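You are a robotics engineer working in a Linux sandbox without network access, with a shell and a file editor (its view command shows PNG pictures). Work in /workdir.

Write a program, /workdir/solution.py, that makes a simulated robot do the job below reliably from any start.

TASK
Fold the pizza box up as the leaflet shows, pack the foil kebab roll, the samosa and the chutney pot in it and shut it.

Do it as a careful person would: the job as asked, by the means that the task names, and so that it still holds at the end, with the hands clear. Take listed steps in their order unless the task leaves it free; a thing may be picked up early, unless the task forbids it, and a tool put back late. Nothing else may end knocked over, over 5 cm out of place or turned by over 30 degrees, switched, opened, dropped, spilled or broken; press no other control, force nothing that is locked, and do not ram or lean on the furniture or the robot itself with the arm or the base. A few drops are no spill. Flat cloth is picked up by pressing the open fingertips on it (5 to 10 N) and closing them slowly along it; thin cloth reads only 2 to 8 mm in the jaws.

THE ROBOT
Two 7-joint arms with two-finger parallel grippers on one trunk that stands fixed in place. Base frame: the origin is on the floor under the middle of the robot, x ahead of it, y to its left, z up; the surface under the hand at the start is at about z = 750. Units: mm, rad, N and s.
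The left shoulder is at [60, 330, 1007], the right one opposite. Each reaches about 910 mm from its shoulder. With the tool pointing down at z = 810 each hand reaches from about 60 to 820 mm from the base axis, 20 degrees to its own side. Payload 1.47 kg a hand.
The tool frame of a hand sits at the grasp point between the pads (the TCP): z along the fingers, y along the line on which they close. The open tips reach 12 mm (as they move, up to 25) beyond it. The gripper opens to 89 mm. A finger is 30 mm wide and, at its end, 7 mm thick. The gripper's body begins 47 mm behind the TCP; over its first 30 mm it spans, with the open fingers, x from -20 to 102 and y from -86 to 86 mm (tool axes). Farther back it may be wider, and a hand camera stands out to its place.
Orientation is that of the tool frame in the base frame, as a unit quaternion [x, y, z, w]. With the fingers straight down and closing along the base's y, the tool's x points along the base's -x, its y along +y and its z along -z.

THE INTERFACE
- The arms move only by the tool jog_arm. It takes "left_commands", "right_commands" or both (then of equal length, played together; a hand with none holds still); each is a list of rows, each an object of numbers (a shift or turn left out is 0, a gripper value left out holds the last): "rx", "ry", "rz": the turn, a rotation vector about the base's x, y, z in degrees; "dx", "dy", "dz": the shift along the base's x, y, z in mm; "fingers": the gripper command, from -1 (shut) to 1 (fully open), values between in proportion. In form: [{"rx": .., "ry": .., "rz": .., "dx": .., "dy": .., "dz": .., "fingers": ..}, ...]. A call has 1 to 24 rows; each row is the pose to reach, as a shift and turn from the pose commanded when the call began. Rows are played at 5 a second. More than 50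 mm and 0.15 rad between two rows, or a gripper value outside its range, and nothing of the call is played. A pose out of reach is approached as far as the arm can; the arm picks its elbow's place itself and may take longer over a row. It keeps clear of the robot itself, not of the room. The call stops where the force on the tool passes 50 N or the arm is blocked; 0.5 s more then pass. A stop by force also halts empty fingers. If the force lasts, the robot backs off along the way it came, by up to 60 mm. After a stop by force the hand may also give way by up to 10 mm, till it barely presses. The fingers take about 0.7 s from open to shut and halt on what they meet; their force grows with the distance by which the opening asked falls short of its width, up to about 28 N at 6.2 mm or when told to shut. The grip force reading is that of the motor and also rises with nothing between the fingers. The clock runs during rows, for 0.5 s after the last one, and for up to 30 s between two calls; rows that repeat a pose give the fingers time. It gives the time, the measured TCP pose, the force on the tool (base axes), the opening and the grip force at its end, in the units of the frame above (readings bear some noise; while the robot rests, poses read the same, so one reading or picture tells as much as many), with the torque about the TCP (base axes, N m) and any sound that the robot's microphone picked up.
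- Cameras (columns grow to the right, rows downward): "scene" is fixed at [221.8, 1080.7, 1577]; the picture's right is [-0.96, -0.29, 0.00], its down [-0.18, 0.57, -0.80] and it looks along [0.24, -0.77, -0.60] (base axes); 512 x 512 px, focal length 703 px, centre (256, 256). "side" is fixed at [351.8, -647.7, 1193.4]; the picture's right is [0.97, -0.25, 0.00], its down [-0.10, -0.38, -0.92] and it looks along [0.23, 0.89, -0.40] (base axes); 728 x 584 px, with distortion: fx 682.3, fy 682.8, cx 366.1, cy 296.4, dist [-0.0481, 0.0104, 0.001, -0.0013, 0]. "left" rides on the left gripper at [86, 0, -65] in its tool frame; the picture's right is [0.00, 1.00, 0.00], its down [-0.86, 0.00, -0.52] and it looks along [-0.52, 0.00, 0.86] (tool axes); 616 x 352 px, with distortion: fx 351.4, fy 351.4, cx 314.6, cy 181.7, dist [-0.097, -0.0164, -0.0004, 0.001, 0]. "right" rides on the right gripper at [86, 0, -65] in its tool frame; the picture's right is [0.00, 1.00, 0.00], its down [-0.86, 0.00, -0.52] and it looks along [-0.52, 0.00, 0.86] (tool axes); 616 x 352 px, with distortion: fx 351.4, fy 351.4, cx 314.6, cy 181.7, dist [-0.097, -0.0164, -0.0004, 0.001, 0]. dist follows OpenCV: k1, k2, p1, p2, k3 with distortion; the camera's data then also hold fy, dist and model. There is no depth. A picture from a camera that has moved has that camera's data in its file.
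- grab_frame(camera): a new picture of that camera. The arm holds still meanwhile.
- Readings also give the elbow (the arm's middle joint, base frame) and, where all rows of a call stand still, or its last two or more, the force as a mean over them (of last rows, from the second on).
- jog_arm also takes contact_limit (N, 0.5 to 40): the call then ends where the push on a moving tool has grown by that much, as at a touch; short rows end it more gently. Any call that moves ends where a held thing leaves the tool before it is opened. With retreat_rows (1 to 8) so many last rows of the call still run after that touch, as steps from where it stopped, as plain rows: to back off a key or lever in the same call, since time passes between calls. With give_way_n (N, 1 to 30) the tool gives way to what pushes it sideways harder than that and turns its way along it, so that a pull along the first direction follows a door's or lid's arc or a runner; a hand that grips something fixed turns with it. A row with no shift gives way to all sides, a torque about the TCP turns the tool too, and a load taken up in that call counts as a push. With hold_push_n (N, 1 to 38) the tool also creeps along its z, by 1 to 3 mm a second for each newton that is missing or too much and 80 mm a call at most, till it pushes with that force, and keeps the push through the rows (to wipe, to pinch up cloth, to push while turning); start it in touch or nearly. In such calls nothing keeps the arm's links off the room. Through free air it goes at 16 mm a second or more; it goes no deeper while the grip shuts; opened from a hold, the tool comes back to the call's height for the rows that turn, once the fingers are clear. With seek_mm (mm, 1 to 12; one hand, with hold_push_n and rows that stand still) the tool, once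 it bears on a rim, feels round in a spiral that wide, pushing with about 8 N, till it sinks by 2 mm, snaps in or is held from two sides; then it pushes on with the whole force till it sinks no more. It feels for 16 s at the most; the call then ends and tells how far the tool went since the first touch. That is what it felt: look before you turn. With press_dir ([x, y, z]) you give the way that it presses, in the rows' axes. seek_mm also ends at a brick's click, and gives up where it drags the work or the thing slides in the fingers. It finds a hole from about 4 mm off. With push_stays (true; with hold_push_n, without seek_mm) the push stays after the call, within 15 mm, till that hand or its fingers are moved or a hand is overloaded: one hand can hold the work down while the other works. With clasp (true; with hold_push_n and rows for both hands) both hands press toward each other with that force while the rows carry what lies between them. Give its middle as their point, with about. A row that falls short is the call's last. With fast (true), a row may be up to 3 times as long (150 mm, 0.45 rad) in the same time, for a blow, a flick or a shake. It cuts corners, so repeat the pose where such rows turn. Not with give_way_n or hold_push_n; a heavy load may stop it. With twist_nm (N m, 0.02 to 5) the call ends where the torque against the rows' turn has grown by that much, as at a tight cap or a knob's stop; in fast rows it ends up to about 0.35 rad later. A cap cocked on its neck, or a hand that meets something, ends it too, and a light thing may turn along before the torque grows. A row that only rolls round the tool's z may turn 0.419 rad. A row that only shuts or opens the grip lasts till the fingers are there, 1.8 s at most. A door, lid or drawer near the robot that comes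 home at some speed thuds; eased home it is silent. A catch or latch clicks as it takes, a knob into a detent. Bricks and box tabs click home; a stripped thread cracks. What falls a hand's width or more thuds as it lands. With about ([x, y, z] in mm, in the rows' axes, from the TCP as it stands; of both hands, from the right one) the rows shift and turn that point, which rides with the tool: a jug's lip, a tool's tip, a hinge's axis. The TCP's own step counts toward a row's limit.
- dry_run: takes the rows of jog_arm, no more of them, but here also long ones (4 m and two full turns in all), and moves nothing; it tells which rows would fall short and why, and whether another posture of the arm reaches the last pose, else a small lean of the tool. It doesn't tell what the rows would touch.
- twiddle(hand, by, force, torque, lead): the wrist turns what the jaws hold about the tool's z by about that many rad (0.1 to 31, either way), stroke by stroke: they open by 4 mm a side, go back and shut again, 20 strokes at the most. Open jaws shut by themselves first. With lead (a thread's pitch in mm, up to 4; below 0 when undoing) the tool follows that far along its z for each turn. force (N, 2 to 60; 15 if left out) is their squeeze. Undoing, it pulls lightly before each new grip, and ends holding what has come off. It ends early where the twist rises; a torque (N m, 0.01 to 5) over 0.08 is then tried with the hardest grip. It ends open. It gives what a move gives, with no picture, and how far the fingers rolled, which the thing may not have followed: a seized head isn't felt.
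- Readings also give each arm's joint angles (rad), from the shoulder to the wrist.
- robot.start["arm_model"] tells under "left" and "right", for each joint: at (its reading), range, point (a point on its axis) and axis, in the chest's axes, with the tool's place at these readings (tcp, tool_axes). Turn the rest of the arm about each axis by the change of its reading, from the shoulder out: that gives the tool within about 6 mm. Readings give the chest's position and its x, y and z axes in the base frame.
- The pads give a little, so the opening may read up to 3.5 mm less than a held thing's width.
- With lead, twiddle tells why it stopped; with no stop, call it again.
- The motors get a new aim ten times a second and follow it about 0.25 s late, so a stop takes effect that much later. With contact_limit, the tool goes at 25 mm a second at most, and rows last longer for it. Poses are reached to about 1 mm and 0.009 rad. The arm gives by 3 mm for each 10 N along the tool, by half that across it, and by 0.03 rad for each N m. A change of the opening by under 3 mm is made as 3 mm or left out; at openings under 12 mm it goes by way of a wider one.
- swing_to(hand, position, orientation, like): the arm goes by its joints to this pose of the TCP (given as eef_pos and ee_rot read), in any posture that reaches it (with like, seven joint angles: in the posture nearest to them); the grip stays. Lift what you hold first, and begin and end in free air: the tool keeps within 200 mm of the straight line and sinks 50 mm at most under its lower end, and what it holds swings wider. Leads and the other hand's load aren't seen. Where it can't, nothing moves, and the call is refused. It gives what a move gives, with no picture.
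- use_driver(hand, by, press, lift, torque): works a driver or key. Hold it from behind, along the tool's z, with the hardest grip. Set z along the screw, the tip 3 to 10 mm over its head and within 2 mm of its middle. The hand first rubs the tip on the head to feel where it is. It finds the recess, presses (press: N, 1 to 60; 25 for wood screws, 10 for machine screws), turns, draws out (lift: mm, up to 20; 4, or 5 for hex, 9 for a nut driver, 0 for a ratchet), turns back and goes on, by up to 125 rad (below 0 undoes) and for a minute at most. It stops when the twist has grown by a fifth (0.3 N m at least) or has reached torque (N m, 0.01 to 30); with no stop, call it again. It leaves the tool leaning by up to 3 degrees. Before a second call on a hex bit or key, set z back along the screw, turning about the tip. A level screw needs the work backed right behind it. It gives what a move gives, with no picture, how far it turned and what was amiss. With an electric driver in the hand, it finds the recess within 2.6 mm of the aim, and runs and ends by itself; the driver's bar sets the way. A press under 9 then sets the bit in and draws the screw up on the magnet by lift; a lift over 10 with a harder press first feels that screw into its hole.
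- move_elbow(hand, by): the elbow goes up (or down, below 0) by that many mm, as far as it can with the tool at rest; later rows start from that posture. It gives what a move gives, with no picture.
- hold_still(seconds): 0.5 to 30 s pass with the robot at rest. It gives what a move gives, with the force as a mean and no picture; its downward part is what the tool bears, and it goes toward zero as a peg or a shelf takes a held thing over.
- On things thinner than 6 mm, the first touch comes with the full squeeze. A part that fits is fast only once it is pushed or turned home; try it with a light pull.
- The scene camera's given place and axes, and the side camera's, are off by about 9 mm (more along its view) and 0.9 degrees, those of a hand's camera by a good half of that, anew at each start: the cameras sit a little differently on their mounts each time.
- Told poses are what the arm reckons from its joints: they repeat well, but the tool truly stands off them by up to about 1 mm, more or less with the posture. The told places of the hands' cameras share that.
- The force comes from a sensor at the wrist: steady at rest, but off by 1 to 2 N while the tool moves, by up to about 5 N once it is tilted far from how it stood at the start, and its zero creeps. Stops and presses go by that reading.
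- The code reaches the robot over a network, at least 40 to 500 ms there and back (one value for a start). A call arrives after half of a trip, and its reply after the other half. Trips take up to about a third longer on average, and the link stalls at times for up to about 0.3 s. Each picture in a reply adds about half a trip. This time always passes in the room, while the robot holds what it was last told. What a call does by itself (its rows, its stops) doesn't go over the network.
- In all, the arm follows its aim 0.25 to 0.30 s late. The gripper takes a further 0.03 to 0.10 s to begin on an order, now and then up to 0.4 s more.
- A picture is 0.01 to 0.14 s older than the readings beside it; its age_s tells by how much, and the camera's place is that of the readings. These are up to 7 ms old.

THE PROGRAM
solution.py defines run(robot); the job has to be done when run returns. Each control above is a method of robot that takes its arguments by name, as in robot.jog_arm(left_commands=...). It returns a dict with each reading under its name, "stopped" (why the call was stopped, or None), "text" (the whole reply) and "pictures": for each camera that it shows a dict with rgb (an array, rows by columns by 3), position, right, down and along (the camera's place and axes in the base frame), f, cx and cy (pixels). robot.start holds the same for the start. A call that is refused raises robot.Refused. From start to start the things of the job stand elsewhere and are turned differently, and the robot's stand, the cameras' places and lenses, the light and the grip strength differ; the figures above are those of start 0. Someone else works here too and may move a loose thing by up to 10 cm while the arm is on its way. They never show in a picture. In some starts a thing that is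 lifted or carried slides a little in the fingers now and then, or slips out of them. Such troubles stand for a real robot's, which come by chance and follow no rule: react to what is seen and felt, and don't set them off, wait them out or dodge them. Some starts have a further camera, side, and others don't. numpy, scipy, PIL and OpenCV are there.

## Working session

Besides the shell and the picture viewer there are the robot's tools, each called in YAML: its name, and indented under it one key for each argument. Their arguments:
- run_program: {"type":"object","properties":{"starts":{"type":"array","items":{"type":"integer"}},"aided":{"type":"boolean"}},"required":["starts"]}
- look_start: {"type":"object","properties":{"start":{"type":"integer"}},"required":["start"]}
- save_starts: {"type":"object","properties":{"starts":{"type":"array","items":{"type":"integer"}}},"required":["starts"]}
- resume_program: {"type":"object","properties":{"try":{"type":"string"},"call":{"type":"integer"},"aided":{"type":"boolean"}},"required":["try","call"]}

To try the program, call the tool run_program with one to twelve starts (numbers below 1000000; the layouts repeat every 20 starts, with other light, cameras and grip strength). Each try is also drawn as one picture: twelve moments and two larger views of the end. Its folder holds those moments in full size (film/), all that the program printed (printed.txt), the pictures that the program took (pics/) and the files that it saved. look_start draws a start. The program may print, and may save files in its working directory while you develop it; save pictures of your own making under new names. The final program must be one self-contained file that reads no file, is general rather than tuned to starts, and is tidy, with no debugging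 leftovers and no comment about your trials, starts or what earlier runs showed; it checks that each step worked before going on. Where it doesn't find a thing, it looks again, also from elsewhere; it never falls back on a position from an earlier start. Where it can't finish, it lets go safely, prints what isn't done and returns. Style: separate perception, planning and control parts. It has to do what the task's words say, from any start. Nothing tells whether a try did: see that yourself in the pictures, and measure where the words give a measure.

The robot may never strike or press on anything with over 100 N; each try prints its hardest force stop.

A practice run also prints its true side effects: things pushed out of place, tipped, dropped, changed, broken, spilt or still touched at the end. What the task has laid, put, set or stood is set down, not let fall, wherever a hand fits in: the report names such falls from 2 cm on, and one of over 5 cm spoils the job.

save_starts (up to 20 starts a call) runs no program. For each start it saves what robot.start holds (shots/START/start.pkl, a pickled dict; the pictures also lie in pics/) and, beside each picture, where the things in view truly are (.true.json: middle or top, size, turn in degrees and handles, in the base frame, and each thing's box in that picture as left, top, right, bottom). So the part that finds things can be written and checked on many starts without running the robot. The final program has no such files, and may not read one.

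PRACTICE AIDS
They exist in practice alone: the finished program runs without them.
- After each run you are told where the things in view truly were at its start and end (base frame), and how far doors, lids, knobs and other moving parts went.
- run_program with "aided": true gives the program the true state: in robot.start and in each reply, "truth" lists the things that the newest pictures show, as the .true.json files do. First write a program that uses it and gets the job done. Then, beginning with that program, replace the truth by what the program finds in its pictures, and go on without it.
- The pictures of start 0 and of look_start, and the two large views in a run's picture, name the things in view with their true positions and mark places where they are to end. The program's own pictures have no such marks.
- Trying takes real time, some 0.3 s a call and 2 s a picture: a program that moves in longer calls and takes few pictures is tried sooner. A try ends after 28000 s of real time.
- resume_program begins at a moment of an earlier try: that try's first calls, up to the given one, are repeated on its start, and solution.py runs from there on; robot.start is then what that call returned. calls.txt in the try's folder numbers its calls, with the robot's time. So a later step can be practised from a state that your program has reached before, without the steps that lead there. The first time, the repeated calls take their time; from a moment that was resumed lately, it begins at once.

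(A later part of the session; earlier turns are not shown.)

```bash
cd /workdir; cat src/10_geometry.py src/35_table.py; cat dev_tail.py
```

```text
"""Fold a pizza box from its flat blank, pack three foods in it and shut it.

Parts, in order: geometry, models (box, gripper, arms), perception, planning, control, the job.
Lengths are in mm, forces in N and angles in degrees, but for the arms' joints (rad).
"""
import itertools
from contextlib import suppress
from dataclasses import dataclass, field, replace
from functools import partial

import cv2
import numpy as np
from scipy import ndimage
from scipy.spatial import cKDTree
from scipy.spatial.distance import cdist
from scipy.spatial.transform import Rotation

# ======================================================================================
# Geometry
# ======================================================================================

TABLE = 750.0
X, Y, UP = np.eye(3)
HANDS = ("left", "right")
SIDE = {"left": 1, "right": -1}
OTHER = {"left": "right", "right": "left"}


class Setback(Exception):
    """A step did not go as it should."""


class Slip(Setback):
    """What a hand carries has shifted in its fingers, or left them."""


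class OutOfReach(Setback):
    """An arm could not get to a pose."""


def vec(*values):
    return np.array(values, float)


def norm(v):
    return float(np.linalg.norm(v))


def unit(v):
    return np.asarray(v, float) / norm(v)


def sin(degrees):
    return np.sin(np.radians(degrees))


def cos(degrees):
    return np.cos(np.radians(degrees))


def bearing(x, y):
    return float(np.degrees(np.arctan2(y, x)))


def wrap(degrees, period=360):
    return (degrees + period / 2) % period - period / 2


def turn(axis, degrees):
    return Rotation.from_rotvec(unit(axis) * degrees, degrees=True).as_matrix()


def turn_between(first, second):
    """The rotation vector (rad) that takes the first axes into the second."""
    return Rotation.from_matrix(second @ first.T).as_rotvec()


def along_outline(corners, spacing):
    """Evenly spread points on a closed, anticlockwise outline, and its outward normals there."""
    points, normals = [], []
    for a, b in zip(corners, np.roll(corners, -1, 0)):
        count = max(1, round(norm(b - a) / spacing))
        points += [a + (b - a) * (i + 0.5) / count for i in range(count)]
        normals += [np.cross(unit(b - a), UP)] * count
    return np.array(points), np.array(normals)


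def inside(corners, points):
    """Which of the points lie within a polygon (even-odd rule, first two coordinates)."""
    x, y = points[..., 0, None], points[..., 1, None]
    a, b = corners, np.roll(corners, -1, 0)
    spans = (a[:, 1] > y) != (b[:, 1] > y)
    left_of = ((b[:, 0] - a[:, 0]) * (y - a[:, 1]) > (b[:, 1] - a[:, 1]) * (x - a[:, 0]))
    return (spans & (left_of == (b[:, 1] > a[:, 1]))).sum(-1) % 2 == 1


def median_of(layers):
    """The median over charts of several views, in which NaN stands for unseen."""
    return np.ma.median(np.ma.masked_invalid(layers), axis=0).filled(0)


def ramp(values, low, high):
    return np.clip((values - low) / (high - low), 0, 1)


def detail(image, fine, coarse):
    return cv2.GaussianBlur(image, (0, 0), fine) - cv2.GaussianBlur(image, (0, 0), coarse)


class Table:
    """Where the table ends toward the robot, and where things stand on it."""

    def __init__(self, views, box, foods):
        self.chart = chart = Chart((150, -600), (950, 800), 2.5)
        clear = [view.seen * (cv2.dilate(view.silhouette(box), np.ones((13, 13))) == 0) for view in views]
        unseen = np.where([chart.of(view, mask) > 0.99 for view, mask in zip(views, clear)], 0, np.nan)

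        def layers(images):
            return np.array([chart.of(view, np.float32(image)) for view, image in zip(views, images)]) + unseen

        warm, green = (median_of(layers([view.colour[..., k] for view in views])) for k in (0, 1))
        tint = cv2.GaussianBlur(np.hypot(warm, green), (0, 0), 1)
        self.edge = self.near_edge(np.where(np.isnan(unseen).all(0), 0, np.where(tint < 0.05, 1, -1)))
        # What stands up from the table lies elsewhere on its plane in each view; its veins do not.
        patterns = layers([detail(view.light, 1, 4) for view in views])
        parallax = cv2.GaussianBlur(median_of(np.abs(patterns - median_of(patterns))), (0, 0), 2.5)
        taken = ((tint > 0.22) | (parallax > 0.016)) & (chart.xy[..., 0] > self.edge + 20)
        taken = ndimage.binary_opening(taken, iterations=2)
        for food in foods:
            taken &= np.linalg.norm(chart.xy[..., None, :] - food.spine()[:, :2], axis=-1).min(-1) > 55
        patches = ndimage.label(taken)[0]
        taken &= np.bincount(patches.ravel())[patches] * chart.cell ** 2 > 250
        self.to_clutter = np.float32(ndimage.distance_transform_edt(~taken) * chart.cell)
        for food in foods:
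            taken |= inside(food.outline(), chart.xy)
        self.to_things = np.float32(ndimage.distance_transform_edt(~taken) * chart.cell)

    def near_edge(self, bare):
        """The x at which bare table sets in."""
        share = bare.sum(1) / np.maximum(np.abs(bare).sum(1), 40)
        rise = ndimage.correlate1d(share, np.r_[-np.ones(10), np.ones(10)], mode="nearest")
        return float(self.chart.xy[rise[:len(rise) // 2].argmax(), 0, 0])


def foil_look(chart, view, height):
    """Foil is grey and crinkled: unlike at an edge, its shade changes in every direction."""
    def blur(image, width):
        return cv2.GaussianBlur(image, (0, 0), width / chart.cell)

    clear = blur(chart.of(view, view.seen, height), 2) > 0.98
    x, y = np.gradient(blur(chart.of(view, view.light, height), 1.2), chart.cell) * clear
    xx, xy, yy = blur(x * x, 4), blur(x * y, 4), blur(y * y, 4)
    least, most = (np.sqrt(np.maximum((xx + yy) / 2 + sign * np.hypot((xx - yy) / 2, xy), 1e-9)) for sign in (-1, 1))
    tint = np.linalg.norm(blur(chart.of(view, view.colour, height), 2), axis=2)
    crinkled = ramp(least, 0.004, 0.016) * ramp(least / ndimage.maximum_filter(least, int(50 / chart.cell)), 0.1, 0.4)
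    return crinkled * ramp(least / most, 0.2, 0.4) * ramp(tint, 0.26, 0.16)


def pastry_look(chart, view, height):
    warm, green = chart.of(view, view.colour, height).transpose(2, 0, 1)
    return ramp(warm, 0.66, 0.84) * ramp(green, 0.1, 0.2)


def pot_look(chart, view, height):
    warm, green = chart.of(view, view.colour, height).transpose(2, 0, 1)
    return ramp(green - 0.5 * np.abs(warm), 0.06, 0.13) * ramp(warm, -0.15, -0.05)


def rounded(corners, radius):
    """The outline of a polygon grown by a radius."""
    rim = np.array([corner + radius * vec(cos(a), sin(a), 0) for corner in corners for a in range(0, 360, 15)])
    return rim[cv2.convexHull(np.float32(rim[:, :2]), returnPoints=False)[:, 0]]


@dataclass
class Kind:
    """A sort of food. It is gripped along its own y, where it has the given width."""
    name: str
    outline: np.ndarray
    width: float
    period: float       # the turn after which it looks the same
    grip_step: float    # the turn between two ways to grip it
    look: object
    look_height: float
    holds: tuple        # the openings at which the jaws may hold it, the gentlest first
    berth: tuple        # its place in the box

    @property
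    def wide(self):
        """The opening with which the jaws come down on it."""
        return self.width + 22

    @property
    def grip(self):
        return self.holds[0]


FOOD_HEIGHT = 29.0
KINDS = (
    Kind("foil kebab roll", rounded(block((-44, 44), (-9, 9), [0]), 9), width=36, period=180, grip_step=180,
         look=foil_look, look_height=24, holds=(30.5,), berth=(38, 20)),
    Kind("samosa", rounded([(-22, -12.7, 0), (22, -12.7, 0), (0, 25.4, 0)], 5.5), width=49, period=120, grip_step=60,
         look=pastry_look, look_height=14, holds=(45.8, 42.7), berth=(-35, 45)),
    Kind("chutney pot", rounded([(0, 0, 0)], 25.5), width=51, period=15, grip_step=30,
         look=pot_look, look_height=26, holds=(46,), berth=(-35, -25)),
)


@dataclass
class Food:
    kind: Kind
    centre: np.ndarray
    yaw: float
    score: float = 1.0

    def outline(self):
        return self.centre + self.kind.outline @ turn(UP, self.yaw).T

    def cloud(self):
        rim = along_outline(self.outline(), 6)[0]
        return np.vstack([rim, (rim + self.centre) / 2]) + UP * FOOD_HEIGHT

    def spine(self):
        half = max(0, np.ptp(self.kind.outline[:, 0]) - self.kind.width) / 2
        return self.centre + np.outer([-half, 0, half], turn(UP, self.yaw)[:, 0])

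    def lies_in(self, box):
        """Whether it is inside the box, and leaves the lid's wings and flap room to enter."""
        x, y, _ = box.local(self.outline()).T
        return np.abs(x).max() < 81 and -70 < y.min() and y.max() < 92


def find_food(kind, views, low, high, cell, table=None):
    """The place between two corners that looks most like the food, with bare surroundings.

    Of several views, three have to agree for a full score. A table's clutter is left out.
    """
    margin = 76
    chart = Chart(np.subtract(low, margin), np.add(high, margin), cell)
    seen = [chart.of(view, cv2.erode(view.seen, np.ones((5, 5))), kind.look_height) for view in views]
    look = sum(kind.look(chart, view, kind.look_height) * mask for view, mask in zip(views, seen))
    look = np.float32(look / np.maximum(sum(seen), min(len(views), 3)))
    if table:
        look *= table.chart.read(table.to_clutter, chart.xy) > 0
    reach = int(margin / cell) - 1
    best = Food(kind, vec(0, 0, TABLE), 0, -1)
    for yaw in np.arange(0, kind.period, 15 if kind.period <= 15 else 1.5 * cell):
        body = np.zeros((2 * reach + 1,) * 2, np.uint8)
        corners = (kind.outline @ turn(UP, yaw).T)[:, 1::-1] / cell + reach
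        cv2.fillConvexPoly(body, np.int32(np.round(corners * 8)), 1, shift=3)
        away = ndimage.distance_transform_edt(body == 0) * cell
        ring = (away > 2) & (away < 14)
        score = cv2.matchTemplate(look, np.float32(body / body.sum() - ring / ring.sum()), cv2.TM_CCORR)
        if score.max() > best.score:
            row, column = np.unravel_index(score.argmax(), score.shape)
            best = Food(kind, vec(*chart.xy[row + reach, column + reach], TABLE), float(yaw), float(score.max()))
    return best



# ---- development tail: logging against the truth ----
import pickle, time, traceback, zlib, base64
np.set_printoptions(precision=1, suppress=True, linewidth=200)
DEV = dict(calls=0, truth={}, shots=[], step='', log=open('log.txt', 'w'))
SHORT = {'left side': 'ls', 'right side': 'rs', 'left front ear': 'lfe', 'right front ear': 'rfe', 'left back ear': 'lbe', 'right back ear': 'rbe',
         'front wall': 'fw', 'wall top': 'wt', 'inner wall': 'iw', 'back wall': 'bw', 'lid': 'l', 'flap': 'lf', 'left wing': 'llw', 'right wing': 'rlw'}
def tname(n): return 'pizza box ' + {'flap': 'lid flap', 'left wing': 'left lid wing', 'right wing': 'right lid wing'}.get(n, n)
def log(*a): print(*a, file=DEV['log'], flush=True)
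def tfolds(): return {n: DEV['truth'][tname(n)].get('now') for n in SHORT if tname(n) in DEV['truth']}
def tstate():
    b = DEV['truth'].get('pizza box', {})
    return f"[{b.get('centre')} {b.get('yaw')} " + ' '.join(f"{SHORT[n]}={v:.0f}" for n, v in tfolds().items() if v is not None and abs(v) > .5) + ']'
_call = Rig.call
def call(self, control, **a):
    DEV['calls'] += 1
    try: r = _call(self, control, **a)
    except Setback as e:
        log('  #', DEV['calls'], 'REFUSED', str(e)[:200]); raise
    t = r.get('truth')
    if t: DEV['truth'].update({x['name']: x for x in (t['things'] if isinstance(t, dict) else t)})
    if control not in ('grab_frame', 'dry_run'):
        hs = [h for h in HANDS if h + '_commands' in a or a.get('hand') == h]
        held = [f"({h[0]} F{vec(*r[h+'_ft_force'])})" for h in self.pressing if h not in hs]
        extra = [l for l in r['text'].split('\n') if not l.startswith(('left_', 'right_', 'chest', 't:', 'left joints', 'right joints', 'stops so far'))]
        log('  #', DEV['calls'], round(r['t'], 1), control[:4], *[f"{h[0]} {vec(*r[h+'_eef_pos'])} F{vec(*r[h+'_ft_force'])} g{r[h+'_finger_gap']}/{r[h+'_gripper_force']}" for h in hs], *held, tstate(), *[e[:150] for e in extra])
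    return r
Rig.call = call
_shot = Watch.shot
def shot(self, hand, picture=None):
    s = _shot(self, hand, picture); pic = {**s[1], 'rgb': cv2.imencode('.webp', s[1]['rgb'], [cv2.IMWRITE_WEBP_QUALITY, 101])[1]}
    DEV['shots'].append(dict(n=DEV['calls'], step=DEV['step'], shot=(s[0], pic, *s[2:]), box=(self.box.x, self.box.y, self.box.yaw, dict(self.box.folds)), loose=list(self.loose), truth=dict(DEV['truth'])))
    return s
Watch.shot = shot
_fit = fit_box
def fit_box(views, box, *a, **k):
    b, q = _fit(views, box, *a, **k); t = DEV['truth'].get('pizza box'); tf = tfolds()
    err = f"err {b.x-t['centre'][0]:.1f} {b.y-t['centre'][1]:.1f} {b.yaw-t['yaw']:.1f}" if t else f'{b.x:.1f} {b.y:.1f} {b.yaw:.1f}'
    log(f"FIT {len(DEV['shots'])-1} q={q:.2f} {err}", *[f"{SHORT[n]}={b.fold(n):.0f}/{tf.get(n)}" for n in (a[0] if a else ())])
    return b, q
_food = find_food
def find_food(kind, views, *a):
    f = _food(kind, views, *a); t = DEV['truth'].get(kind.name)
    log(f"FOOD {len(DEV['shots'])-1} {kind.name} s={f.score:.2f} {f.centre[:2]} {f.yaw:.0f}", t and (t['centre'], t['yaw'], t['tilt']))
    if t and OPT.get('true_food'):
        yaw = t['yaw'] + 90 * (kind.name == 'samosa')
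        return Food(kind, vec(*t['centre'][:2], TABLE) - (kind.name == 'samosa') * 6.3 * turn(UP, yaw)[:, 1], yaw)
    return f
def state(job):
    w = job.watch; t = w.table
    return dict(cams={h: (c.white, c.offset) for h, c in w.cameras.items()}, box=(w.box.x, w.box.y, w.box.yaw, w.box.folds), loose=w.loose,
                foods={n: (f.centre, f.yaw) for n, f in w.foods.items()}, aim=job.rig.aim,
                table=t and (t.edge, np.uint8(t.to_clutter == 0), np.uint8(t.to_things == 0)), arm=DEV['arm'], calls=DEV['calls'])
def restore(job, s):
    w = job.watch; K = {k.name: k for k in KINDS}
    w.cameras = {h: Camera(*c) for h, c in s['cams'].items()}; w.box = Box(*s['box']); w.loose = s['loose']
    w.foods = {n: Food(K[n], *f) for n, f in s['foods'].items()}; job.rig.aim = s['aim']
    t = w.table = Table.__new__(Table); t.chart = Chart((150, -600), (950, 800), 2.5); t.edge = s['table'][0]; DEV['calls'] = s['calls']
    t.to_clutter, t.to_things = (np.float32(ndimage.distance_transform_edt(m == 0) * 2.5) for m in s['table'][1:])
_attempt = Job.attempt
def attempt(self, title, step):
    DEV['step'] = title; DEV.setdefault('states', {})[title] = pickle.dumps(state(self))
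    log('STEP', title, 'call', DEV['calls'], 'cpu', round(time.process_time()))
    def logged():
        try: step()
        except Setback as e:
            log('SETBACK', e, 'line', [f.lineno for f in traceback.extract_tb(e.__traceback__)], [f.name for f in traceback.extract_tb(e.__traceback__)]); raise
    ok = _attempt(self, title, logged); log('DONE' if ok else 'FAILED', title, tstate()); return ok
Job.attempt = attempt
def run(robot):
    s = OPT.get('state') and pickle.loads(zlib.decompress(base64.b64decode(OPT['state'])))
    if s: robot.start.update(s['arm'])
    DEV['arm'] = {k: robot.start[k] for k in ('arm_model', 'chest position')}
    job = Job(robot); Job.TRIES = OPT.get('tries', Job.TRIES); steps = job.steps()
    if s: restore(job, s)
    job.steps = lambda: [steps[i] for i in OPT.get('steps', range(len(steps)))]
    if OPT.get('nosettle'): job.settle_box = lambda stage: None
    try: (experiment if OPT.get('exp') else Job.carry_out)(job)
    finally: pickle.dump(dict(shots=DEV['shots'], states=DEV.get('states'), cams=state(job)['cams']), open('dev.pkl', 'wb'))
if OPT.get('drop'):
    _along = FoodHandler.carry_along; DROPPED = set()
    def carry_along(self, grips, height):
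        name = self.kind.name
        if name in DROPPED or len(grips) < 3: return _along(self, grips, height)
        DROPPED.add(name); rng = np.random.default_rng(int(abs(self.rig.reading['t'] * 1000)))
        back = rng.uniform(0, 150); way = grips[1].point - grips[2].point
        at = replace(grips[2], point=grips[2].point + unit(way) * back)
        _along(self, [grips[0], grips[1], at] if back < norm(way) else [grips[0], at], height)
        log('DROPPING', name, round(back)); self.rig.laden = False; self.rig.set_gap(self.hand, self.kind.width + 10); self.rig.wait(1)
        raise Setback('test drop')
    FoodHandler.carry_along = carry_along
```

```bash
cd /workdir; cat sm.sh lg.sh; ./sm.sh 078 | cut -c1-220 | head -90
```

```text
#!/bin/bash
# summary of a run: setbacks and final state
for d in runs/$1_start*; do echo "== $d $(grep -c '^  #' $d/log.txt) calls; $(grep -E '^(DONE|FAILED)' $d/log.txt | tail -1 | cut -c1-170)"; awk '/^STEP/{s=$2" "$3" "$4" "$5} /^  #/{n=$2} /^SETBACK/{sub(/; the commanded pose[^\[]*/,""); sub(/ \(the readings are from after the stop\)/,""); sub(/line \[[0-9, ]*\]/,""); gsub(/\047/,""); sub(/logged, /,""); sub(/, move, move_both, play/,""); print "   #"n, s":", substr($0,9,190)}' $d/log.txt; done
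#!/bin/bash
# lg.sh run 'from' 'to' [width]
sed -n "/$2/,/$3/p" runs/$1/log.txt | sed -E 's/ (ls|rs|lfe|rfe|lbe|rbe)=(8[3-9]|9[0-2])//g; s/ fw=(89|90|91) wt=9[0-9] iw=8[0-9]//; s/, 75[0-2].0\]/]/; s/\.0([],\ ])/\1/g; s/ jog_//; s/  +/ /g; s/; the commanded pose.*//' | cut -c1-${4:-200}
== runs/078_start40 622 calls; FAILED pack the samosa [[496.0, 60.0, 751.0] 24.0 ls=90 rs=90 lfe=90 rfe=90 lbe=86 rbe=84 fw=90 wt=94 iw=86 bw=26 l=-1 lf=98 llw=46 rlw=49]
   #481 pack the foil kebab: test drop  [pack, transfer, carry_along]
   #521 pack the foil kebab: stopped in row 5 (left hand): the force on the tool changed by as much as was asked[2149, 1949, 1984, 1636, 1210, 1207, 1184] [pack, transfer, pick]
   #620 pack the samosa call: test drop  [pack, transfer, carry_along]
   #660 pack the samosa call: the samosa was lost from sight  [pack, transfer, close_in]
   #701 pack the samosa call: the samosa was lost from sight  [pack, transfer, close_in]
   #743 pack the samosa call: the samosa was lost from sight  [pack, transfer, close_in]
== runs/078_start43 462 calls; FAILED pack the foil kebab roll [[417.0, -43.0, 751.0] 8.0 ls=90 rs=90 lfe=90 rfe=90 lbe=85 rbe=86 fw=90 wt=94 iw=86 bw=26 l=-1 lf=99 llw=46 rlw=50]
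   #481 pack the foil kebab: test drop  [pack, transfer, carry_along]
   #499 pack the foil kebab: the foil kebab roll was lost from sight  [pack, transfer, close_in]
   #517 pack the foil kebab: the foil kebab roll was lost from sight  [pack, transfer, close_in]
   #535 pack the foil kebab: the foil kebab roll was lost from sight  [pack, transfer, close_in]
== runs/078_start45 541 calls; FAILED pack the foil kebab roll [[543.0, 93.0, 751.0] 20.0 ls=90 rs=90 lfe=90 rfe=90 lbe=85 rbe=87 fw=90 wt=93 iw=86 bw=27 l=-1 lf=100 llw=47 rlw=49]
   #19 fold one side up: the box was not made out  [fold_first_side, fold_flap, pin_down, follow]
   #501 pack the foil kebab: test drop  [pack, transfer, carry_along]
   #519 pack the foil kebab: the foil kebab roll was lost from sight  [pack, transfer, close_in]
   #553 pack the foil kebab: stopped in row 5 (left hand): the force on the tool changed by as much as was asked[2149, 1949, 1984, 1636, 1210, 1207, 1184] [pack, transfer, pick]
   #633 pack the foil kebab: the foil kebab roll is not in the fingers  [pack, transfer, pick, tighten]
== runs/078_start48 668 calls; FAILED pack the samosa [[482.0, 5.0, 751.0] 12.0 ls=90 rs=90 lfe=90 rfe=90 lbe=86 rbe=85 fw=90 wt=94 iw=86 bw=24 l=-2 lf=98 llw=46 rlw=50]
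   #505 pack the foil kebab: test drop  [pack, transfer, carry_along]
   #587 pack the samosa call: test drop  [pack, transfer, carry_along]
   #683 pack the samosa call: the box has been moved  [pack, transfer]
   #725 pack the samosa call: the box was not made out  [pack, transfer, follow]
   #767 pack the samosa call: the box has been moved  [pack, transfer]
== runs/078_start51 625 calls; FAILED pack the chutney pot [[403.0, -43.0, 751.0] 6.0 ls=90 rs=90 lfe=90 rfe=90 lbe=87 rbe=86 fw=90 wt=93 iw=86 bw=25 l=-1 lf=100 llw=48 rlw=50]
   #525 pack the foil kebab: test drop  [pack, transfer, carry_along]
   #598 pack the samosa call: test drop  [pack, transfer, carry_along]
   #657 pack the chutney pot: test drop  [pack, transfer, carry_along]
   #683 pack the chutney pot: the chutney pot is not in the fingers  [pack, transfer, pick, carry, tighten]
   #709 pack the chutney pot: the chutney pot is not in the fingers  [pack, transfer, pick, carry, tighten]
   #735 pack the chutney pot: the chutney pot is not in the fingers  [pack, transfer, pick, carry, tighten]
== runs/078_start54 564 calls; FAILED pack the samosa [[414.0, -43.0, 751.0] 8.0 ls=90 rs=90 lfe=90 rfe=90 lbe=87 rbe=84 fw=90 wt=94 iw=86 bw=27 l=-1 lf=100 llw=47 rlw=49]
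   #59 fold the other side: swing_to was refused: it found no way there; nothing moved  [fold_second_side, fold_flap, settle_box, take_by_wall, bring, park, swing, act, call, call]
   #499 pack the foil kebab: test drop  [pack, transfer, carry_along]
   #585 pack the samosa call: test drop  [pack, transfer, carry_along]
   #611 pack the samosa call: stopped in row 7 (right hand): the force on the tool changed by as much as was asked[2149, 1949, 1984, 1636, 1210, 1207, 1184] [pack, transfer, pick]
   #637 pack the samosa call: stopped in row 7 (right hand): the force on the tool changed by as much as was asked[2149, 1949, 1984, 1636, 1210, 1207, 1184] [pack, transfer, pick]
   #663 pack the samosa call: stopped in row 7 (right hand): the force on the tool changed by as much as was asked[2149, 1949, 1984, 1636, 1210, 1207, 1184] [pack, transfer, pick]
== runs/078_start56 484 calls; FAILED pack the foil kebab roll [[415.0, -45.0, 751.0] 8.0 ls=90 rs=90 lfe=90 rfe=90 lbe=85 rbe=86 fw=90 wt=93 iw=86 bw=26 l=-1 lf=100 llw=46 rlw=50]
   #477 pack the foil kebab: the foil kebab roll is not in the fingers  [pack, transfer, carry_along, carry_along, carry, tighten]
   #506 pack the foil kebab: the foil kebab roll is not in the fingers  [pack, transfer, carry_along, carry_along, carry, tighten]
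   #533 pack the foil kebab: the foil kebab roll is not in the fingers  [pack, transfer, carry_along, carry_along, carry, tighten]
   #560 pack the foil kebab: the foil kebab roll is not in the fingers  [pack, transfer, carry_along, carry_along, carry, tighten]
== runs/078_start58 659 calls; DONE shut the lid [[530.0, 100.0, 751.0] 20.0 ls=90 rs=90 lfe=90 rfe=90 lbe=90 rbe=90 fw=90 wt=94 iw=86 bw=90 l=92 lf=99 llw=88 rlw=88]
   #509 pack the foil kebab: test drop  [pack, transfer, carry_along]
   #594 pack the samosa call: test drop  [pack, transfer, carry_along]
   #619 pack the samosa call: stopped in row 12 (right hand): the force on the tool changed by as much as was asked[2149, 1948, 1973, 1677, 1219, 1210, 1207, 1184] [pack, make_room, slide, lower]
   #682 pack the chutney pot: test drop  [pack, transfer, carry_along]
```

```bash
cd /workdir; cat src/20_models.py src/30_perception.py
```

```text
# ======================================================================================
# Models
# ======================================================================================
# The box's own frame has its origin on the table under the middle of the base, x toward
# the right side and y toward the lid.

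CARD = 3.0
SIDE_HINGE, END_HINGE, WALL = 91.5, 96.5, 53.0
EAR_HINGE, LID_HINGE, WING_HINGE, FLAP_HINGE = 93.3, 149.2, 87.0, 332.3


class Panel:
    """One panel of the blank: its flat outline and the crease on which it hangs."""

    def __init__(self, parent, crease, outward, outline):
        self.parent = parent
        self.crease = vec(*crease, CARD / 2)
        self.outward = vec(*outward, 0)
        corners = np.array([(x, y, CARD / 2) for x, y in outline])
        anticlockwise = np.cross(corners, np.roll(corners, -1, 0))[:, 2].sum() > 0
        self.corners = corners if anticlockwise else corners[::-1]
        self.length = float(((corners - self.crease) @ self.outward).max())
        self.rim, self.rim_normals = along_outline(self.corners, 5)
        self.outline = np.vstack([np.linspace(a, b, 12, endpoint=False)
                                  for a, b in zip(self.corners, np.roll(self.corners, -1, 0))])
        low, high = corners.min(0) + 3, corners.max(0) - 2
        grid = np.array([(x, y, CARD / 2) for x in np.arange(low[0], high[0], 9)
                         for y in np.arange(low[1], high[1], 9)])
        self.face = grid[inside(corners, grid)]


def make_panels():
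    def both(half):
        return half + [(-x, y) for x, y in reversed(half)]

    panels = {
        "base": Panel(None, (0, 0), (0, 1), both([(SIDE_HINGE, -END_HINGE), (SIDE_HINGE, END_HINGE)])),
        "front wall": Panel("base", (0, -END_HINGE), (0, -1), both([(93, -END_HINGE), (93, -150)])),
        "wall top": Panel("front wall", (0, -150), (0, -1), both([(88.5, -150), (88.5, -156.5)])),
        "inner wall": Panel("wall top", (0, -156.5), (0, -1), both(
            [(88.5, -156.5), (86, -207.5), (68, -207.5), (67, -209.5), (34, -209.5), (33, -207.5)])),
        "back wall": Panel("base", (0, END_HINGE), (0, 1), both([(93, END_HINGE), (93, LID_HINGE)])),
        "lid": Panel("back wall", (0, LID_HINGE), (0, 1), both([(88, LID_HINGE), (88, FLAP_HINGE)])),
        "flap": Panel("lid", (0, FLAP_HINGE), (0, 1), both([(82, FLAP_HINGE), (70, 378)])),
    }
    side = [(SIDE_HINGE, -EAR_HINGE), (144.5, -EAR_HINGE), (144.5, EAR_HINGE), (SIDE_HINGE, EAR_HINGE)]
    ear = [(95, EAR_HINGE), (143, EAR_HINGE), (143, 132), (133, 152), (95, 152)]
    wing = [(WING_HINGE, 155), (98, 159.5), (107.5, 167), (115.2, 175.5), (122.5, 186.5), (132.4, 207),
            (132.4, 309.5), (WING_HINGE, 327)]
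    for name, sx in (("left", -1), ("right", 1)):
        panels[f"{name} side"] = Panel("base", (sx * SIDE_HINGE, 0), (sx, 0), [(sx * x, y) for x, y in side])
        panels[f"{name} wing"] = Panel("lid", (sx * WING_HINGE, 260), (sx, 0), [(sx * x, y) for x, y in wing])
        for end, sy in (("front", -1), ("back", 1)):
            panels[f"{name} {end} ear"] = Panel(
                f"{name} side", (sx * 119, sy * EAR_HINGE), (0, sy), [(sx * x, sy * y) for x, y in ear])
    return panels


PANELS = make_panels()


@dataclass
class Box:
    """Where the box lies and how far each of its creases is folded."""
    x: float = 0.0
    y: float = 0.0
    yaw: float = 0.0
    folds: dict = field(default_factory=dict)

    @property
    def origin(self):
        return vec(self.x, self.y, TABLE)

    @property
    def axes(self):
        return turn(UP, self.yaw)

    def at(self, point):
        """A point of the box's frame in the base frame."""
        return self.origin + np.asarray(point, float) @ self.axes.T

    def local(self, point):
        return (point - self.origin) @ self.axes

    def fold(self, name):
        return self.folds.get(name, 0.0)

    def folded(self, folds):
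        return replace(self, folds={**self.folds, **folds})

    def frames(self):
        """For each panel, the rotation and shift that take its flat points into the base frame."""
        frames = {None: (self.axes, self.origin)}
        for name, panel in PANELS.items():
            axes, shift = frames[panel.parent]
            hinge = turn(np.cross(panel.outward, UP), self.fold(name))
            frames[name] = axes @ hinge, shift + axes @ (panel.crease - hinge @ panel.crease)
        del frames[None]
        return frames

    def points(self, part, names=PANELS):
        """The "corners", "rim" or "face" points of the named panels, in the base frame."""
        frames = self.frames()
        return {name: getattr(PANELS[name], part) @ frames[name][0].T + frames[name][1] for name in names}

    def cloud(self, names=PANELS):
        return np.vstack([*self.points("rim", names).values(), *self.points("face", names).values()])

    def apart(self, other):
        """How far the base's corners lie from those of the box at another place."""
        corners = PANELS["base"].corners
        return float(np.linalg.norm(self.at(corners) - other.at(corners), axis=1).max())


BLADE = 15.0        # half the width of a finger
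OPEN = 88.8
CAMERA_PLACE = vec(86, 0, -65)
CAMERA_AXES = np.column_stack([Y, unit([-0.856, 0, -0.517]), unit([-0.517, 0, 0.856])])
BALL = np.array([unit(v) for v in itertools.product((-1, 0, 1), repeat=3) if any(v)])


def tip_reach(gap):
    """How far the fingertips reach beyond the TCP at this opening."""
    return float(np.interp(gap, [0, 21.9, 44.7, 66.9, OPEN], [24.1, 25.1, 23.8, 19.3, 12.1]))


def block(xs, ys, zs):
    return np.array(list(itertools.product(xs, ys, zs)), float)


def finger_blocks(gap, grow=0.0):
    """The corners, in the tool's frame, of blocks that enclose the fingers and their links."""
    tip, face = tip_reach(gap) + grow, gap / 2 - grow
    parts = [(BLADE, 7, 0, 40), (10, 14, 10, 45), (BLADE + 3, 27, 38, 75), (BLADE + 3, 42, 66, 100)]
    return [block((-wide - grow, wide + grow), (side * face, side * (face + thick + 2 * grow)), (tip - near, tip - far))
            for wide, thick, near, far in parts for side in (-1, 1)]


def hand_points(gap):
    """Points on the fingers, the gripper's body and the camera, in the tool's frame."""
    fingers = [block(*(np.linspace(low, high, 3) for low, high in zip(corners.min(0), corners.max(0))))
               for corners in finger_blocks(gap)]
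    body = block(np.linspace(-35, 35, 4), np.linspace(-50, 50, 6), (-47, -80))
    camera = block((55, 75, 92, 110), (-21, 0, 21), (-62, -90))
    return np.vstack([*fingers, body, camera])


def pointing_down(heading, lean=0.0):
    """Tool axes with the camera toward the heading, and the hand leaning that way by lean."""
    return turn(UP, heading) @ turn(Y, lean) @ np.diag([1.0, -1, -1])


def tcp_for(point, axes, gap=0.0, edge=0.0):
    """The TCP that puts the fingertips at the point; edge picks a place across the blade."""
    return point - axes @ vec(edge, 0, tip_reach(gap))


class Arm:
    """Kinematics of one arm, from the model that the robot gives."""

    SWIVELS = (0.6, 0.9, 0.3, 1.2, 0.0, -0.4)    # third joint: the elbow stands outward by choice
    WEIGHTS = vec(1, 1, 1, 200, 200, 200)

    def __init__(self, hand, start):
        model, chest = start["arm_model"][hand], vec(*start["chest position"])
        self.side = SIDE[hand]
        self.home = vec(*model["at"])
        self.limits = np.array(model["range"])
        self.limits[1, 0] = -1.45       # leaning farther back, a folded arm meets itself
        self.pivots = np.array(model["point"]) + chest
        self.axes = np.array([unit(axis) for axis in model["axis"]])
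        self.tcp = model["tcp"] + chest
        self.tool = Rotation.from_matrix(np.transpose(model["tool_axes"])).as_matrix()
        self.shoulder = self.pivots[0]

    def forward(self, joints):
        """The TCP, the tool's axes, and each joint's place and axis."""
        turns = Rotation.from_rotvec(self.axes * (joints - self.home)[:, None]).as_matrix()
        rotation, shift, places, axes = np.eye(3), np.zeros(3), [], []
        for step, pivot, axis in zip(turns, self.pivots, self.axes):
            places.append(rotation @ pivot + shift)
            axes.append(rotation @ axis)
            shift, rotation = shift + rotation @ (pivot - step @ pivot), rotation @ step
        return rotation @ self.tcp + shift, rotation @ self.tool, np.array(places), np.array(axes)

    def solve(self, position, tool, swivel):
        """Joints for a tool pose with the third joint at swivel, or None."""
        away = position - self.shoulder
        azimuth = np.arctan2(away[1], away[0])
        joints = vec(-self.side * azimuth - swivel, 0.3, swivel, 1.6, 0, 1.3, 0)
        spin = turn_between(self.forward(joints)[1], tool)
        joints[6] = spin @ self.forward(joints)[3][6]
        for _ in range(40):
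            tcp, now, places, axes = self.forward(joints)
            error = self.WEIGHTS * np.r_[position - tcp, turn_between(now, tool)]
            if norm(error) < 0.5:
                joints[6] = wrap(joints[6], 2 * np.pi)
                return joints
            jacobian = self.WEIGHTS[:, None] * np.vstack([np.cross(axes, tcp - places).T, axes.T])
            jacobian[:, 2] = 0
            change = jacobian.T @ np.linalg.solve(jacobian @ jacobian.T + 100 * np.eye(6), error)
            joints += change * min(1, 0.3 / np.abs(change).max())
        return None

    def room(self, joints):
        """How far the joints are from the nearest end of their ranges."""
        return np.minimum(joints - self.limits[:, 0], self.limits[:, 1] - joints).min()

    def posture(self, position, tool):
        """Joints for a tool pose that keep clear of the joints' ends, or None."""
        best, most = None, 0.03
        for swivel in self.SWIVELS:
            joints = self.solve(position, tool, swivel)
            if joints is None and swivel == self.SWIVELS[0]:
                break
            room = 0 if joints is None else self.room(joints)
            if room > 0.35:
                return joints
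            if room > most:
                best, most = joints, room
        return best

    def links(self, joints):
        """Points along the middles of the upper arm, the forearm and the wrist."""
        tcp, tool, places, _ = self.forward(joints)
        knots = [*places[[0, 2, 3, 4, 6]], tcp - 85 * tool[:, 2]]
        links = [np.linspace(a, b, 2 + int(norm(b - a) / 20)) for a, b in zip(knots, knots[1:])]
        return links[0], np.vstack(links[1:3]), np.vstack(links[3:])

    def spheres(self, joints):
        """Rows of centre and radius of spheres that enclose the arm and its hand."""
        tcp, tool = self.forward(joints)[:2]
        arm = np.vstack(self.links(joints))
        hand = np.array([(0, 0, 12, 22), (0, 0, -10, 30), (0, 0, -35, 42), (0, 0, -55, 55),
                         (55, 0, -85, 30), (92, 0, -76, 34), (-45, 0, -100, 35)])
        return np.vstack([np.c_[arm, np.full(len(arm), 64)], np.c_[tcp + hand[:, :3] @ tool.T, hand[:, 3]]])


# ======================================================================================
# Perception
# ======================================================================================
# Colours are log ratios, (R/B, G*G/(R*B)), taken against the table's white: shade drops out.

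CARD_COLOUR = vec(0.44, 0.11)


def log_colour(rgb):
    r, g, b = np.log(np.asarray(rgb, np.float32) + 1).transpose(2, 0, 1)
    return np.dstack([r - b, 2 * g - r - b])


def white_of(pictures):
    """The table's colour in a camera: the common colour that has the card's beside it."""
    bin_size, half = 0.01, 100
    rgb = np.vstack([cv2.GaussianBlur(picture["rgb"], (0, 0), 1.5) for picture in pictures])
    colours = log_colour(rgb)[rgb.max(2) > 60]
    edges = (np.arange(-half, half + 2) - 0.5) * bin_size
    counts = ndimage.gaussian_filter(np.histogram2d(*colours.T, bins=(edges, edges))[0], 2)
    paired = counts * ndimage.shift(ndimage.maximum_filter(counts, 5), -CARD_COLOUR / bin_size, order=1)
    return (np.array(np.unravel_index(paired.argmax(), paired.shape)) - half) * bin_size


def sample(image, pixels, outside="constant"):
    """An image's values at (column, row) places."""
    flat = pixels.reshape(-1, 2)
    values = ndimage.map_coordinates(image, [flat[:, 1], flat[:, 0]], output=np.float32, order=1, mode=outside)
    return values.reshape(pixels.shape[:-1])


@dataclass
class Camera:
    """A hand camera: its white, and how far it sits off its told place (3 in mm, 3 in degrees)."""
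    white: np.ndarray
    offset: np.ndarray = field(default_factory=lambda: np.zeros(6))


class View:
    """One picture, freed of lens distortion and sorted into card, not card and unseen."""

    MARGIN = (32, 16)

    def __init__(self, picture, camera, gap, other_arm):
        self.camera = camera
        self.told = vec(*picture["position"]), np.column_stack([picture[k] for k in ("right", "down", "along")])
        self.focal = vec(picture["f"], picture.get("fy", picture["f"]))
        self.centre = vec(picture["cx"], picture["cy"]) + self.MARGIN
        height, width = picture["rgb"].shape[:2]
        self.shape = height + 2 * self.MARGIN[1], width + 2 * self.MARGIN[0]
        maps = cv2.initUndistortRectifyMap(
            self.matrix(self.centre - self.MARGIN), vec(*picture.get("dist", np.zeros(5))), None,
            self.matrix(self.centre), self.shape[::-1], cv2.CV_32FC1)
        rgb = cv2.remap(np.float32(picture["rgb"]), *maps, cv2.INTER_LINEAR, borderMode=cv2.BORDER_REPLICATE)
        framed = (maps[0] > 1) & (maps[0] < width - 2) & (maps[1] > 1) & (maps[1] < height - 2)
        self.seen = np.float32(framed & ~self.robot_mask(gap, other_arm))
        self.light = np.log(rgb.mean(2) + 1)
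        self.colour = log_colour(cv2.GaussianBlur(rgb, (0, 0), 0.7)) - np.float32(camera.white)
        self.warmth = rgb[..., 0] - rgb[..., 2] * np.float32(np.exp(camera.white[0]))
        warm, green = self.colour.transpose(2, 0, 1)
        share = warm / CARD_COLOUR[0]
        off_hue = np.abs(cv2.GaussianBlur(green - share * CARD_COLOUR[1], (0, 0), 1.0))
        self.card = np.float32(np.clip(share, 0, 1) * np.clip((0.2 - off_hue) / 0.08, 0, 1)
                               * np.clip((2.2 - share) / 0.4, 0, 1) * (rgb.max(2) > 22))
        self.evidence = (2 * self.card - 1) * self.seen

    def matrix(self, centre):
        return np.array([[self.focal[0], 0, centre[0]], [0, self.focal[1], centre[1]], [0, 0, 1]])

    def place(self, offset=None):
        offset = self.camera.offset if offset is None else offset
        position, axes = self.told
        return position + axes @ offset[:3], axes @ Rotation.from_rotvec(offset[3:], degrees=True).as_matrix()

    def project(self, points, offset=None):
        position, axes = self.place(offset)
        local = (points - position) @ axes
        return self.centre + self.focal * local[..., :2] / np.maximum(local[..., 2:], 5)

    def paint(self, outlines):
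        """A mask of the pixels that polygons in space cover."""
        mask = np.zeros(self.shape, np.uint8)
        for outline in outlines:
            cv2.fillPoly(mask, [np.int32(np.round(self.project(outline) * 8))], 1, shift=3)
        return mask

    def robot_mask(self, gap, other_arm):
        """The pixels taken by the hand's own fingers and by the other arm, given as spheres."""
        mask = np.zeros(self.shape, np.uint8)
        position, axes = self.told
        tool = axes @ CAMERA_AXES.T
        for block in finger_blocks(gap, grow=3.5):
            pixels = self.project(position + (block - CAMERA_PLACE) @ tool.T)
            cv2.fillConvexPoly(mask, cv2.convexHull(np.int32(pixels)), 1)
        for *centre, radius in other_arm:
            ball = centre + radius * BALL
            if ((ball - position) @ axes[:, 2]).min() > 20:
                cv2.fillConvexPoly(mask, cv2.convexHull(np.int32(self.project(ball))), 1)
        return mask > 0

    def silhouette(self, box):
        outlines = []
        for name, (axes, shift) in box.frames().items():
            rim = PANELS[name].outline @ axes.T + shift
            outlines += [rim + axes[:, 2] * CARD / 2, rim - axes[:, 2] * CARD / 2]
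        return self.paint(outlines)

    def match(self, box):
        """Card pixels less other pixels within the box's silhouette."""
        return float((self.evidence * self.silhouette(box)).sum())

    def edges(self, box, span):
        """Look across the box's silhouette, span pixels either way, for where the card ends."""
        covered = np.float32(self.silhouette(box))
        found = []
        for index, (name, (axes, shift)) in enumerate(box.frames().items()):
            panel = PANELS[name]
            faces = np.stack([panel.rim + UP * CARD / 2, panel.rim - UP * CARD / 2])
            pixels = self.project(faces @ axes.T + shift)
            tangents = self.project((faces[0] + np.cross(UP, panel.rim_normals)) @ axes.T + shift) - pixels[0]
            across = tangents[:, ::-1] * [1, -1] / (np.linalg.norm(tangents, axis=1)[:, None] + 1e-9)
            for normals in (across, -across):
                outer = ((pixels * normals).sum(2).argmax(0), np.arange(len(normals)))
                probes = pixels[outer][:, None] + normals[:, None] * vec(-4, -2, 1.5, 3, 5)[:, None]
                cover = sample(covered, probes)
                keep = (cover[:, :2].min(1) > 0.5) & (cover[:, 2:].max(1) < 0.5)
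                keep &= sample(self.seen, probes).min(1) > 0.9
                found.append(np.column_stack([np.full(len(keep), index), faces[outer], pixels[outer], normals])[keep])
        found = np.vstack(found)
        pixels, normals = found[:, 4:6], found[:, 6:]
        steps = np.arange(-span - 4, span + 4.1, 0.5)
        lines = pixels[:, None] + normals[:, None] * steps[:, None]
        kernel = np.r_[np.ones(7), 0, -np.ones(7)] / 7
        fall = ndimage.correlate1d(sample(self.card, lines), kernel)
        fall *= ndimage.minimum_filter1d(sample(self.seen, lines), len(kernel)) > 0.9
        best = (fall * (1 - 0.3 * np.abs(steps) / span))[:, 8:-8].argmax(1) + 8
        rows = np.arange(len(best))
        warmth = sample(self.warmth, lines)[rows[:, None], best[:, None] + np.arange(-8, 8)]
        high, low = warmth[:, :3].mean(1), warmth[:, -3:].mean(1)
        share = ((warmth[:, 3:-3] - low[:, None]) / np.maximum(high - low, 1)[:, None]).sum(1)
        fine = np.clip((share - 5.5) * 0.5, -2, 2)
        return Edges(found[:, 0].astype(int), found[:, 1:4], normals,
                     (pixels * normals).sum(1) + steps[best] + fine, fall[rows, best] > 0.45)


@dataclass
class Edges:
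    """Silhouette points: their panel and flat place, and where along its normal each was seen."""
    panel: np.ndarray
    flat: np.ndarray
    normal: np.ndarray
    seen_at: np.ndarray
    found: np.ndarray

    def misses(self, view, frames, offset=None):
        axes, shifts = (np.array(part)[self.panel] for part in zip(*frames.values()))
        pixels = view.project(np.einsum("nij,nj->ni", axes, self.flat) + shifts, offset)
        return (pixels * self.normal).sum(1) - self.seen_at


def fit_box(views, box, creases=(), calibrate=False, spans=(12, 8, 5, 3)):
    """Fit the box's place and the named creases, and at wish the cameras' offsets, to the views.

    Gives the box and the share of its silhouette that lies on an edge of card.
    """
    cameras = list({id(view.camera): view.camera for view in views}.values()) if calibrate else []
    prior = np.r_[box.x, box.y, box.yaw, [box.fold(name) for name in creases], np.zeros(6 * len(cameras))]
    spread = np.r_[10, 10, 3, [1.5] * len(creases), [2, 2, 2, 0.2, 0.2, 0.2] * len(cameras)]

    def unpack(values):
        for camera, offset in zip(cameras, values[3 + len(creases):].reshape(-1, 6)):
            camera.offset = offset
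        return Box(*values[:3], {**box.folds, **dict(zip(creases, values[3:]))})

    def misses(values):
        frames = unpack(values).frames()
        return np.concatenate([e.misses(view, frames) for e, view in zip(edges, views)])

    values = prior.copy()
    for span in spans:
        edges = [view.edges(unpack(values), span) for view in views]
        found = np.concatenate([e.found for e in edges])
        for scale in (span / 2, span / 3, span / 4):
            miss = misses(values)
            slopes = np.column_stack([(misses(values + step) - miss) / 0.01 for step in 0.01 * np.eye(len(values))])
            weighted = slopes.T * found / (1 + (miss / scale) ** 2) ** 2
            values = values - np.linalg.solve(weighted @ slopes + np.diag(spread ** -2.0),
                                              weighted @ miss + (values - prior) / spread ** 2)
    on_edge = found & (np.abs(misses(values)) < 1.5)
    return unpack(values), on_edge.sum() / max(len(on_edge), 40)


def read_fold(views, box, name):
    """The crease's angle that suits the views best; among like ones, the nearest to the box's own."""
    angles = box.fold(name) + np.arange(-150, 60, 6)
    angles = angles[angles > (-70 if "ear" in name else -4)]
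    matches = np.array([sum(view.match(box.folded({name: angle})) for view in views) for angle in angles])
    return float(angles[np.argmax(matches - 6 * np.abs(angles - box.fold(name)))])


class Chart:
    """A grid over the table, rows along x and columns along y."""

    def __init__(self, low, high, cell):
        self.low, self.cell = vec(*low), cell
        self.xy = np.dstack(np.meshgrid(*(np.arange(a, b, cell) for a, b in zip(low, high)), indexing="ij"))
        self.shape = self.xy.shape[:2]

    def points(self, height):
        return np.dstack([self.xy, np.full(self.shape, TABLE + height)])

    def of(self, view, image, height=0.0):
        """An image of a view, laid out on the level plane at this height."""
        pixels = np.float32(view.project(self.points(height)))
        return cv2.remap(image, pixels[..., 0], pixels[..., 1], cv2.INTER_LINEAR)

    def read(self, values, points):
        return sample(values, (points[..., 1::-1] - self.low[::-1]) / self.cell, "nearest")


def search_box(views, box):
    """The place, anywhere before the robot, at which the box's shape covers most card."""
    cell, reach, layer = 6, 66, 20
    chart = Chart((-250, -850), (1300, 900), cell)
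    shape = np.vstack(list(replace(box, x=0, y=0, yaw=0).points("face").values())) - UP * TABLE
    levels = np.round(shape[:, 2] / layer).astype(int)
    evidence = {}
    for level in set(levels):
        count = sum(chart.of(view, view.seen, level * layer) for view in views)
        evidence[level] = sum(chart.of(view, view.evidence, level * layer) for view in views) / np.maximum(count, 1)
    best, most = box, -np.inf
    for yaw in box.yaw + np.arange(-60, 61, 3):
        cells = np.clip(np.round((shape @ turn(UP, yaw).T)[:, :2] / cell).astype(int) + reach, 0, 2 * reach)
        score = 0
        for level, layer_evidence in evidence.items():
            stamp = np.zeros((2 * reach + 1,) * 2, np.float32)
            np.add.at(stamp, tuple(cells[levels == level].T), 1)
            score = score + cv2.matchTemplate(layer_evidence, stamp, cv2.TM_CCORR)
        if score.max() > most:
            row, column = np.unravel_index(score.argmax(), score.shape)
            x, y = chart.xy[row + reach, column + reach]
            best, most = replace(box, x=x, y=y, yaw=yaw), score.max()
    return best
```

```bash
cd /workdir; awk 'length>120{print FILENAME": "FNR": "length}' src/*.py; python3 -m pyflakes --version 2>&1 | head -1; grep -l "left the tool" runs/*/log.txt | wc -l
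```

```text
src/40_planning.py: 284: 125
src/60_job.py: 212: 122
python3.13: No module named pyflakes
76
```

```bash
cd /workdir; for r in 071 075 104; do ./sm.sh $r | grep -v '^==' | cut -c1-200; done; ls runs/104_start62; cat runs/104_start62/printed.txt
```

```text
   #454 pack the samosa call: the samosa is not in the fingers  [pack, transfer, carry_along, carry, tighten]
   #518 shut the lid call: stopped in row 14 (left hand): the arm was blocked (arm near the other arm)[2038, 1916, 1950, 1148, 1125] [shut_lid, swing_lid_over, move_both, play]
   #538 shut the lid call: stopped in row 14 (left hand): the arm was blocked (arm near the other arm)[2038, 1916, 1950, 1148, 1125] [shut_lid, swing_lid_over, move_both, play]
   #558 shut the lid call: stopped in row 14 (left hand): the arm was blocked (arm near the other arm)[2038, 1916, 1950, 1148, 1125] [shut_lid, swing_lid_over, move_both, play]
   #438 pack the foil kebab: the foil kebab roll is not in the fingers  [pack, transfer, carry_along, carry, tighten]
   #502 pack the samosa call: the samosa is not in the fingers  [pack, transfer, carry_along, carry, tighten]
   #40 fold one side up: the left hand fell short of its aim  [fold_first_side, fold_flap, push_over, go]
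   #74 fold one side up: the left hand fell short of its aim  [fold_first_side, fold_flap, push_over, go]
   #89 fold the other side: the right hand fell short of its aim  [fold_second_side, fold_flap, push_over, go]
   #115 fold the other side: the card is not in the fingers  [fold_second_side, fold_flap, settle_box, take_by_wall, grip_card]
   #500 pack the foil kebab: the foil kebab roll is not in the fingers  [pack, transfer, pick, tighten]
   #531 pack the foil kebab: the foil kebab roll is not in the fingers  [pack, transfer, pick, tighten]
   #658 shut the lid call: stopped in row 5 (left hand): the arm was blocked (arm near the other arm)[2038, 1916, 1953, 1148, 1125] [shut_lid, swing_lid_over, move_both, play]
   #682 shut the lid call: stopped in row 14 (left hand): the arm was blocked (arm near the other arm)[2038, 1916, 1950, 1148, 1125] [shut_lid, swing_lid_over, move_both, play]
   #77 fold the other side: stopped in row 7 (left hand): the force on the tool changed by as much as was asked[2038, 1723, 1735, 1358, 1158, 1151, 1148, 1125] [fold_second_side, fold_flap, lower, low
   #123 fold the back ears: stopped in row 11 (right hand): the force on the tool passed its limit at 50 N[2049, 1781, 1159, 1156, 1133] [fold_ears]
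   #389 fold the lid's left: the finger slipped off the flaps end  [fold_flap, prise]
   #482 pack the foil kebab: stopped in row 9 (left hand): the force on the tool changed by as much as was asked[2049, 1869, 1885, 1584, 1159, 1156, 1133] [pack, transfer, pick]
   #490 pack the samosa call: the samosa is not in the fingers  [pack, transfer, carry_along, carry, tighten]
   #413 fold the lid's left: the left hand fell short of its aim  [fold_flap, lower, lower]
   #446 fold the lid's left: the left hand fell short of its aim  [fold_flap, lower, lower]
   #478 fold the lid's left: the left hand fell short of its aim  [fold_flap, lower, lower]
   #60 fold the other side: swing_to was refused: it found no way there; nothing moved  [fold_second_side, fold_flap, settle_box, take_by_wall, bring, park, swing, act, call, call]
   #506 pack the samosa call: the samosa is not in the fingers  [pack, transfer, carry_along, carry, tighten]
   #547 pack the samosa call: the samosa was lost from sight  [pack, transfer, close_in]
   #588 pack the samosa call: stopped in row 3 (left hand): the force on the tool changed by as much as was asked[2049, 1869, 1885, 1584, 1159, 1156, 1133] [pack, transfer, pick]
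   #579 shut the lid call: the box was not made out  [shut_lid, swing_lid_over, follow]
   #126 fold the back ears: the box was not made out  [fold_ears, follow]
   #418 fold the lid's left: the finger slipped off the flaps end  [fold_flap, prise]
calls.txt
dev.pkl
film
film.png
log.txt
pics
printed.txt
solution.py
The box is packed and shut.
```

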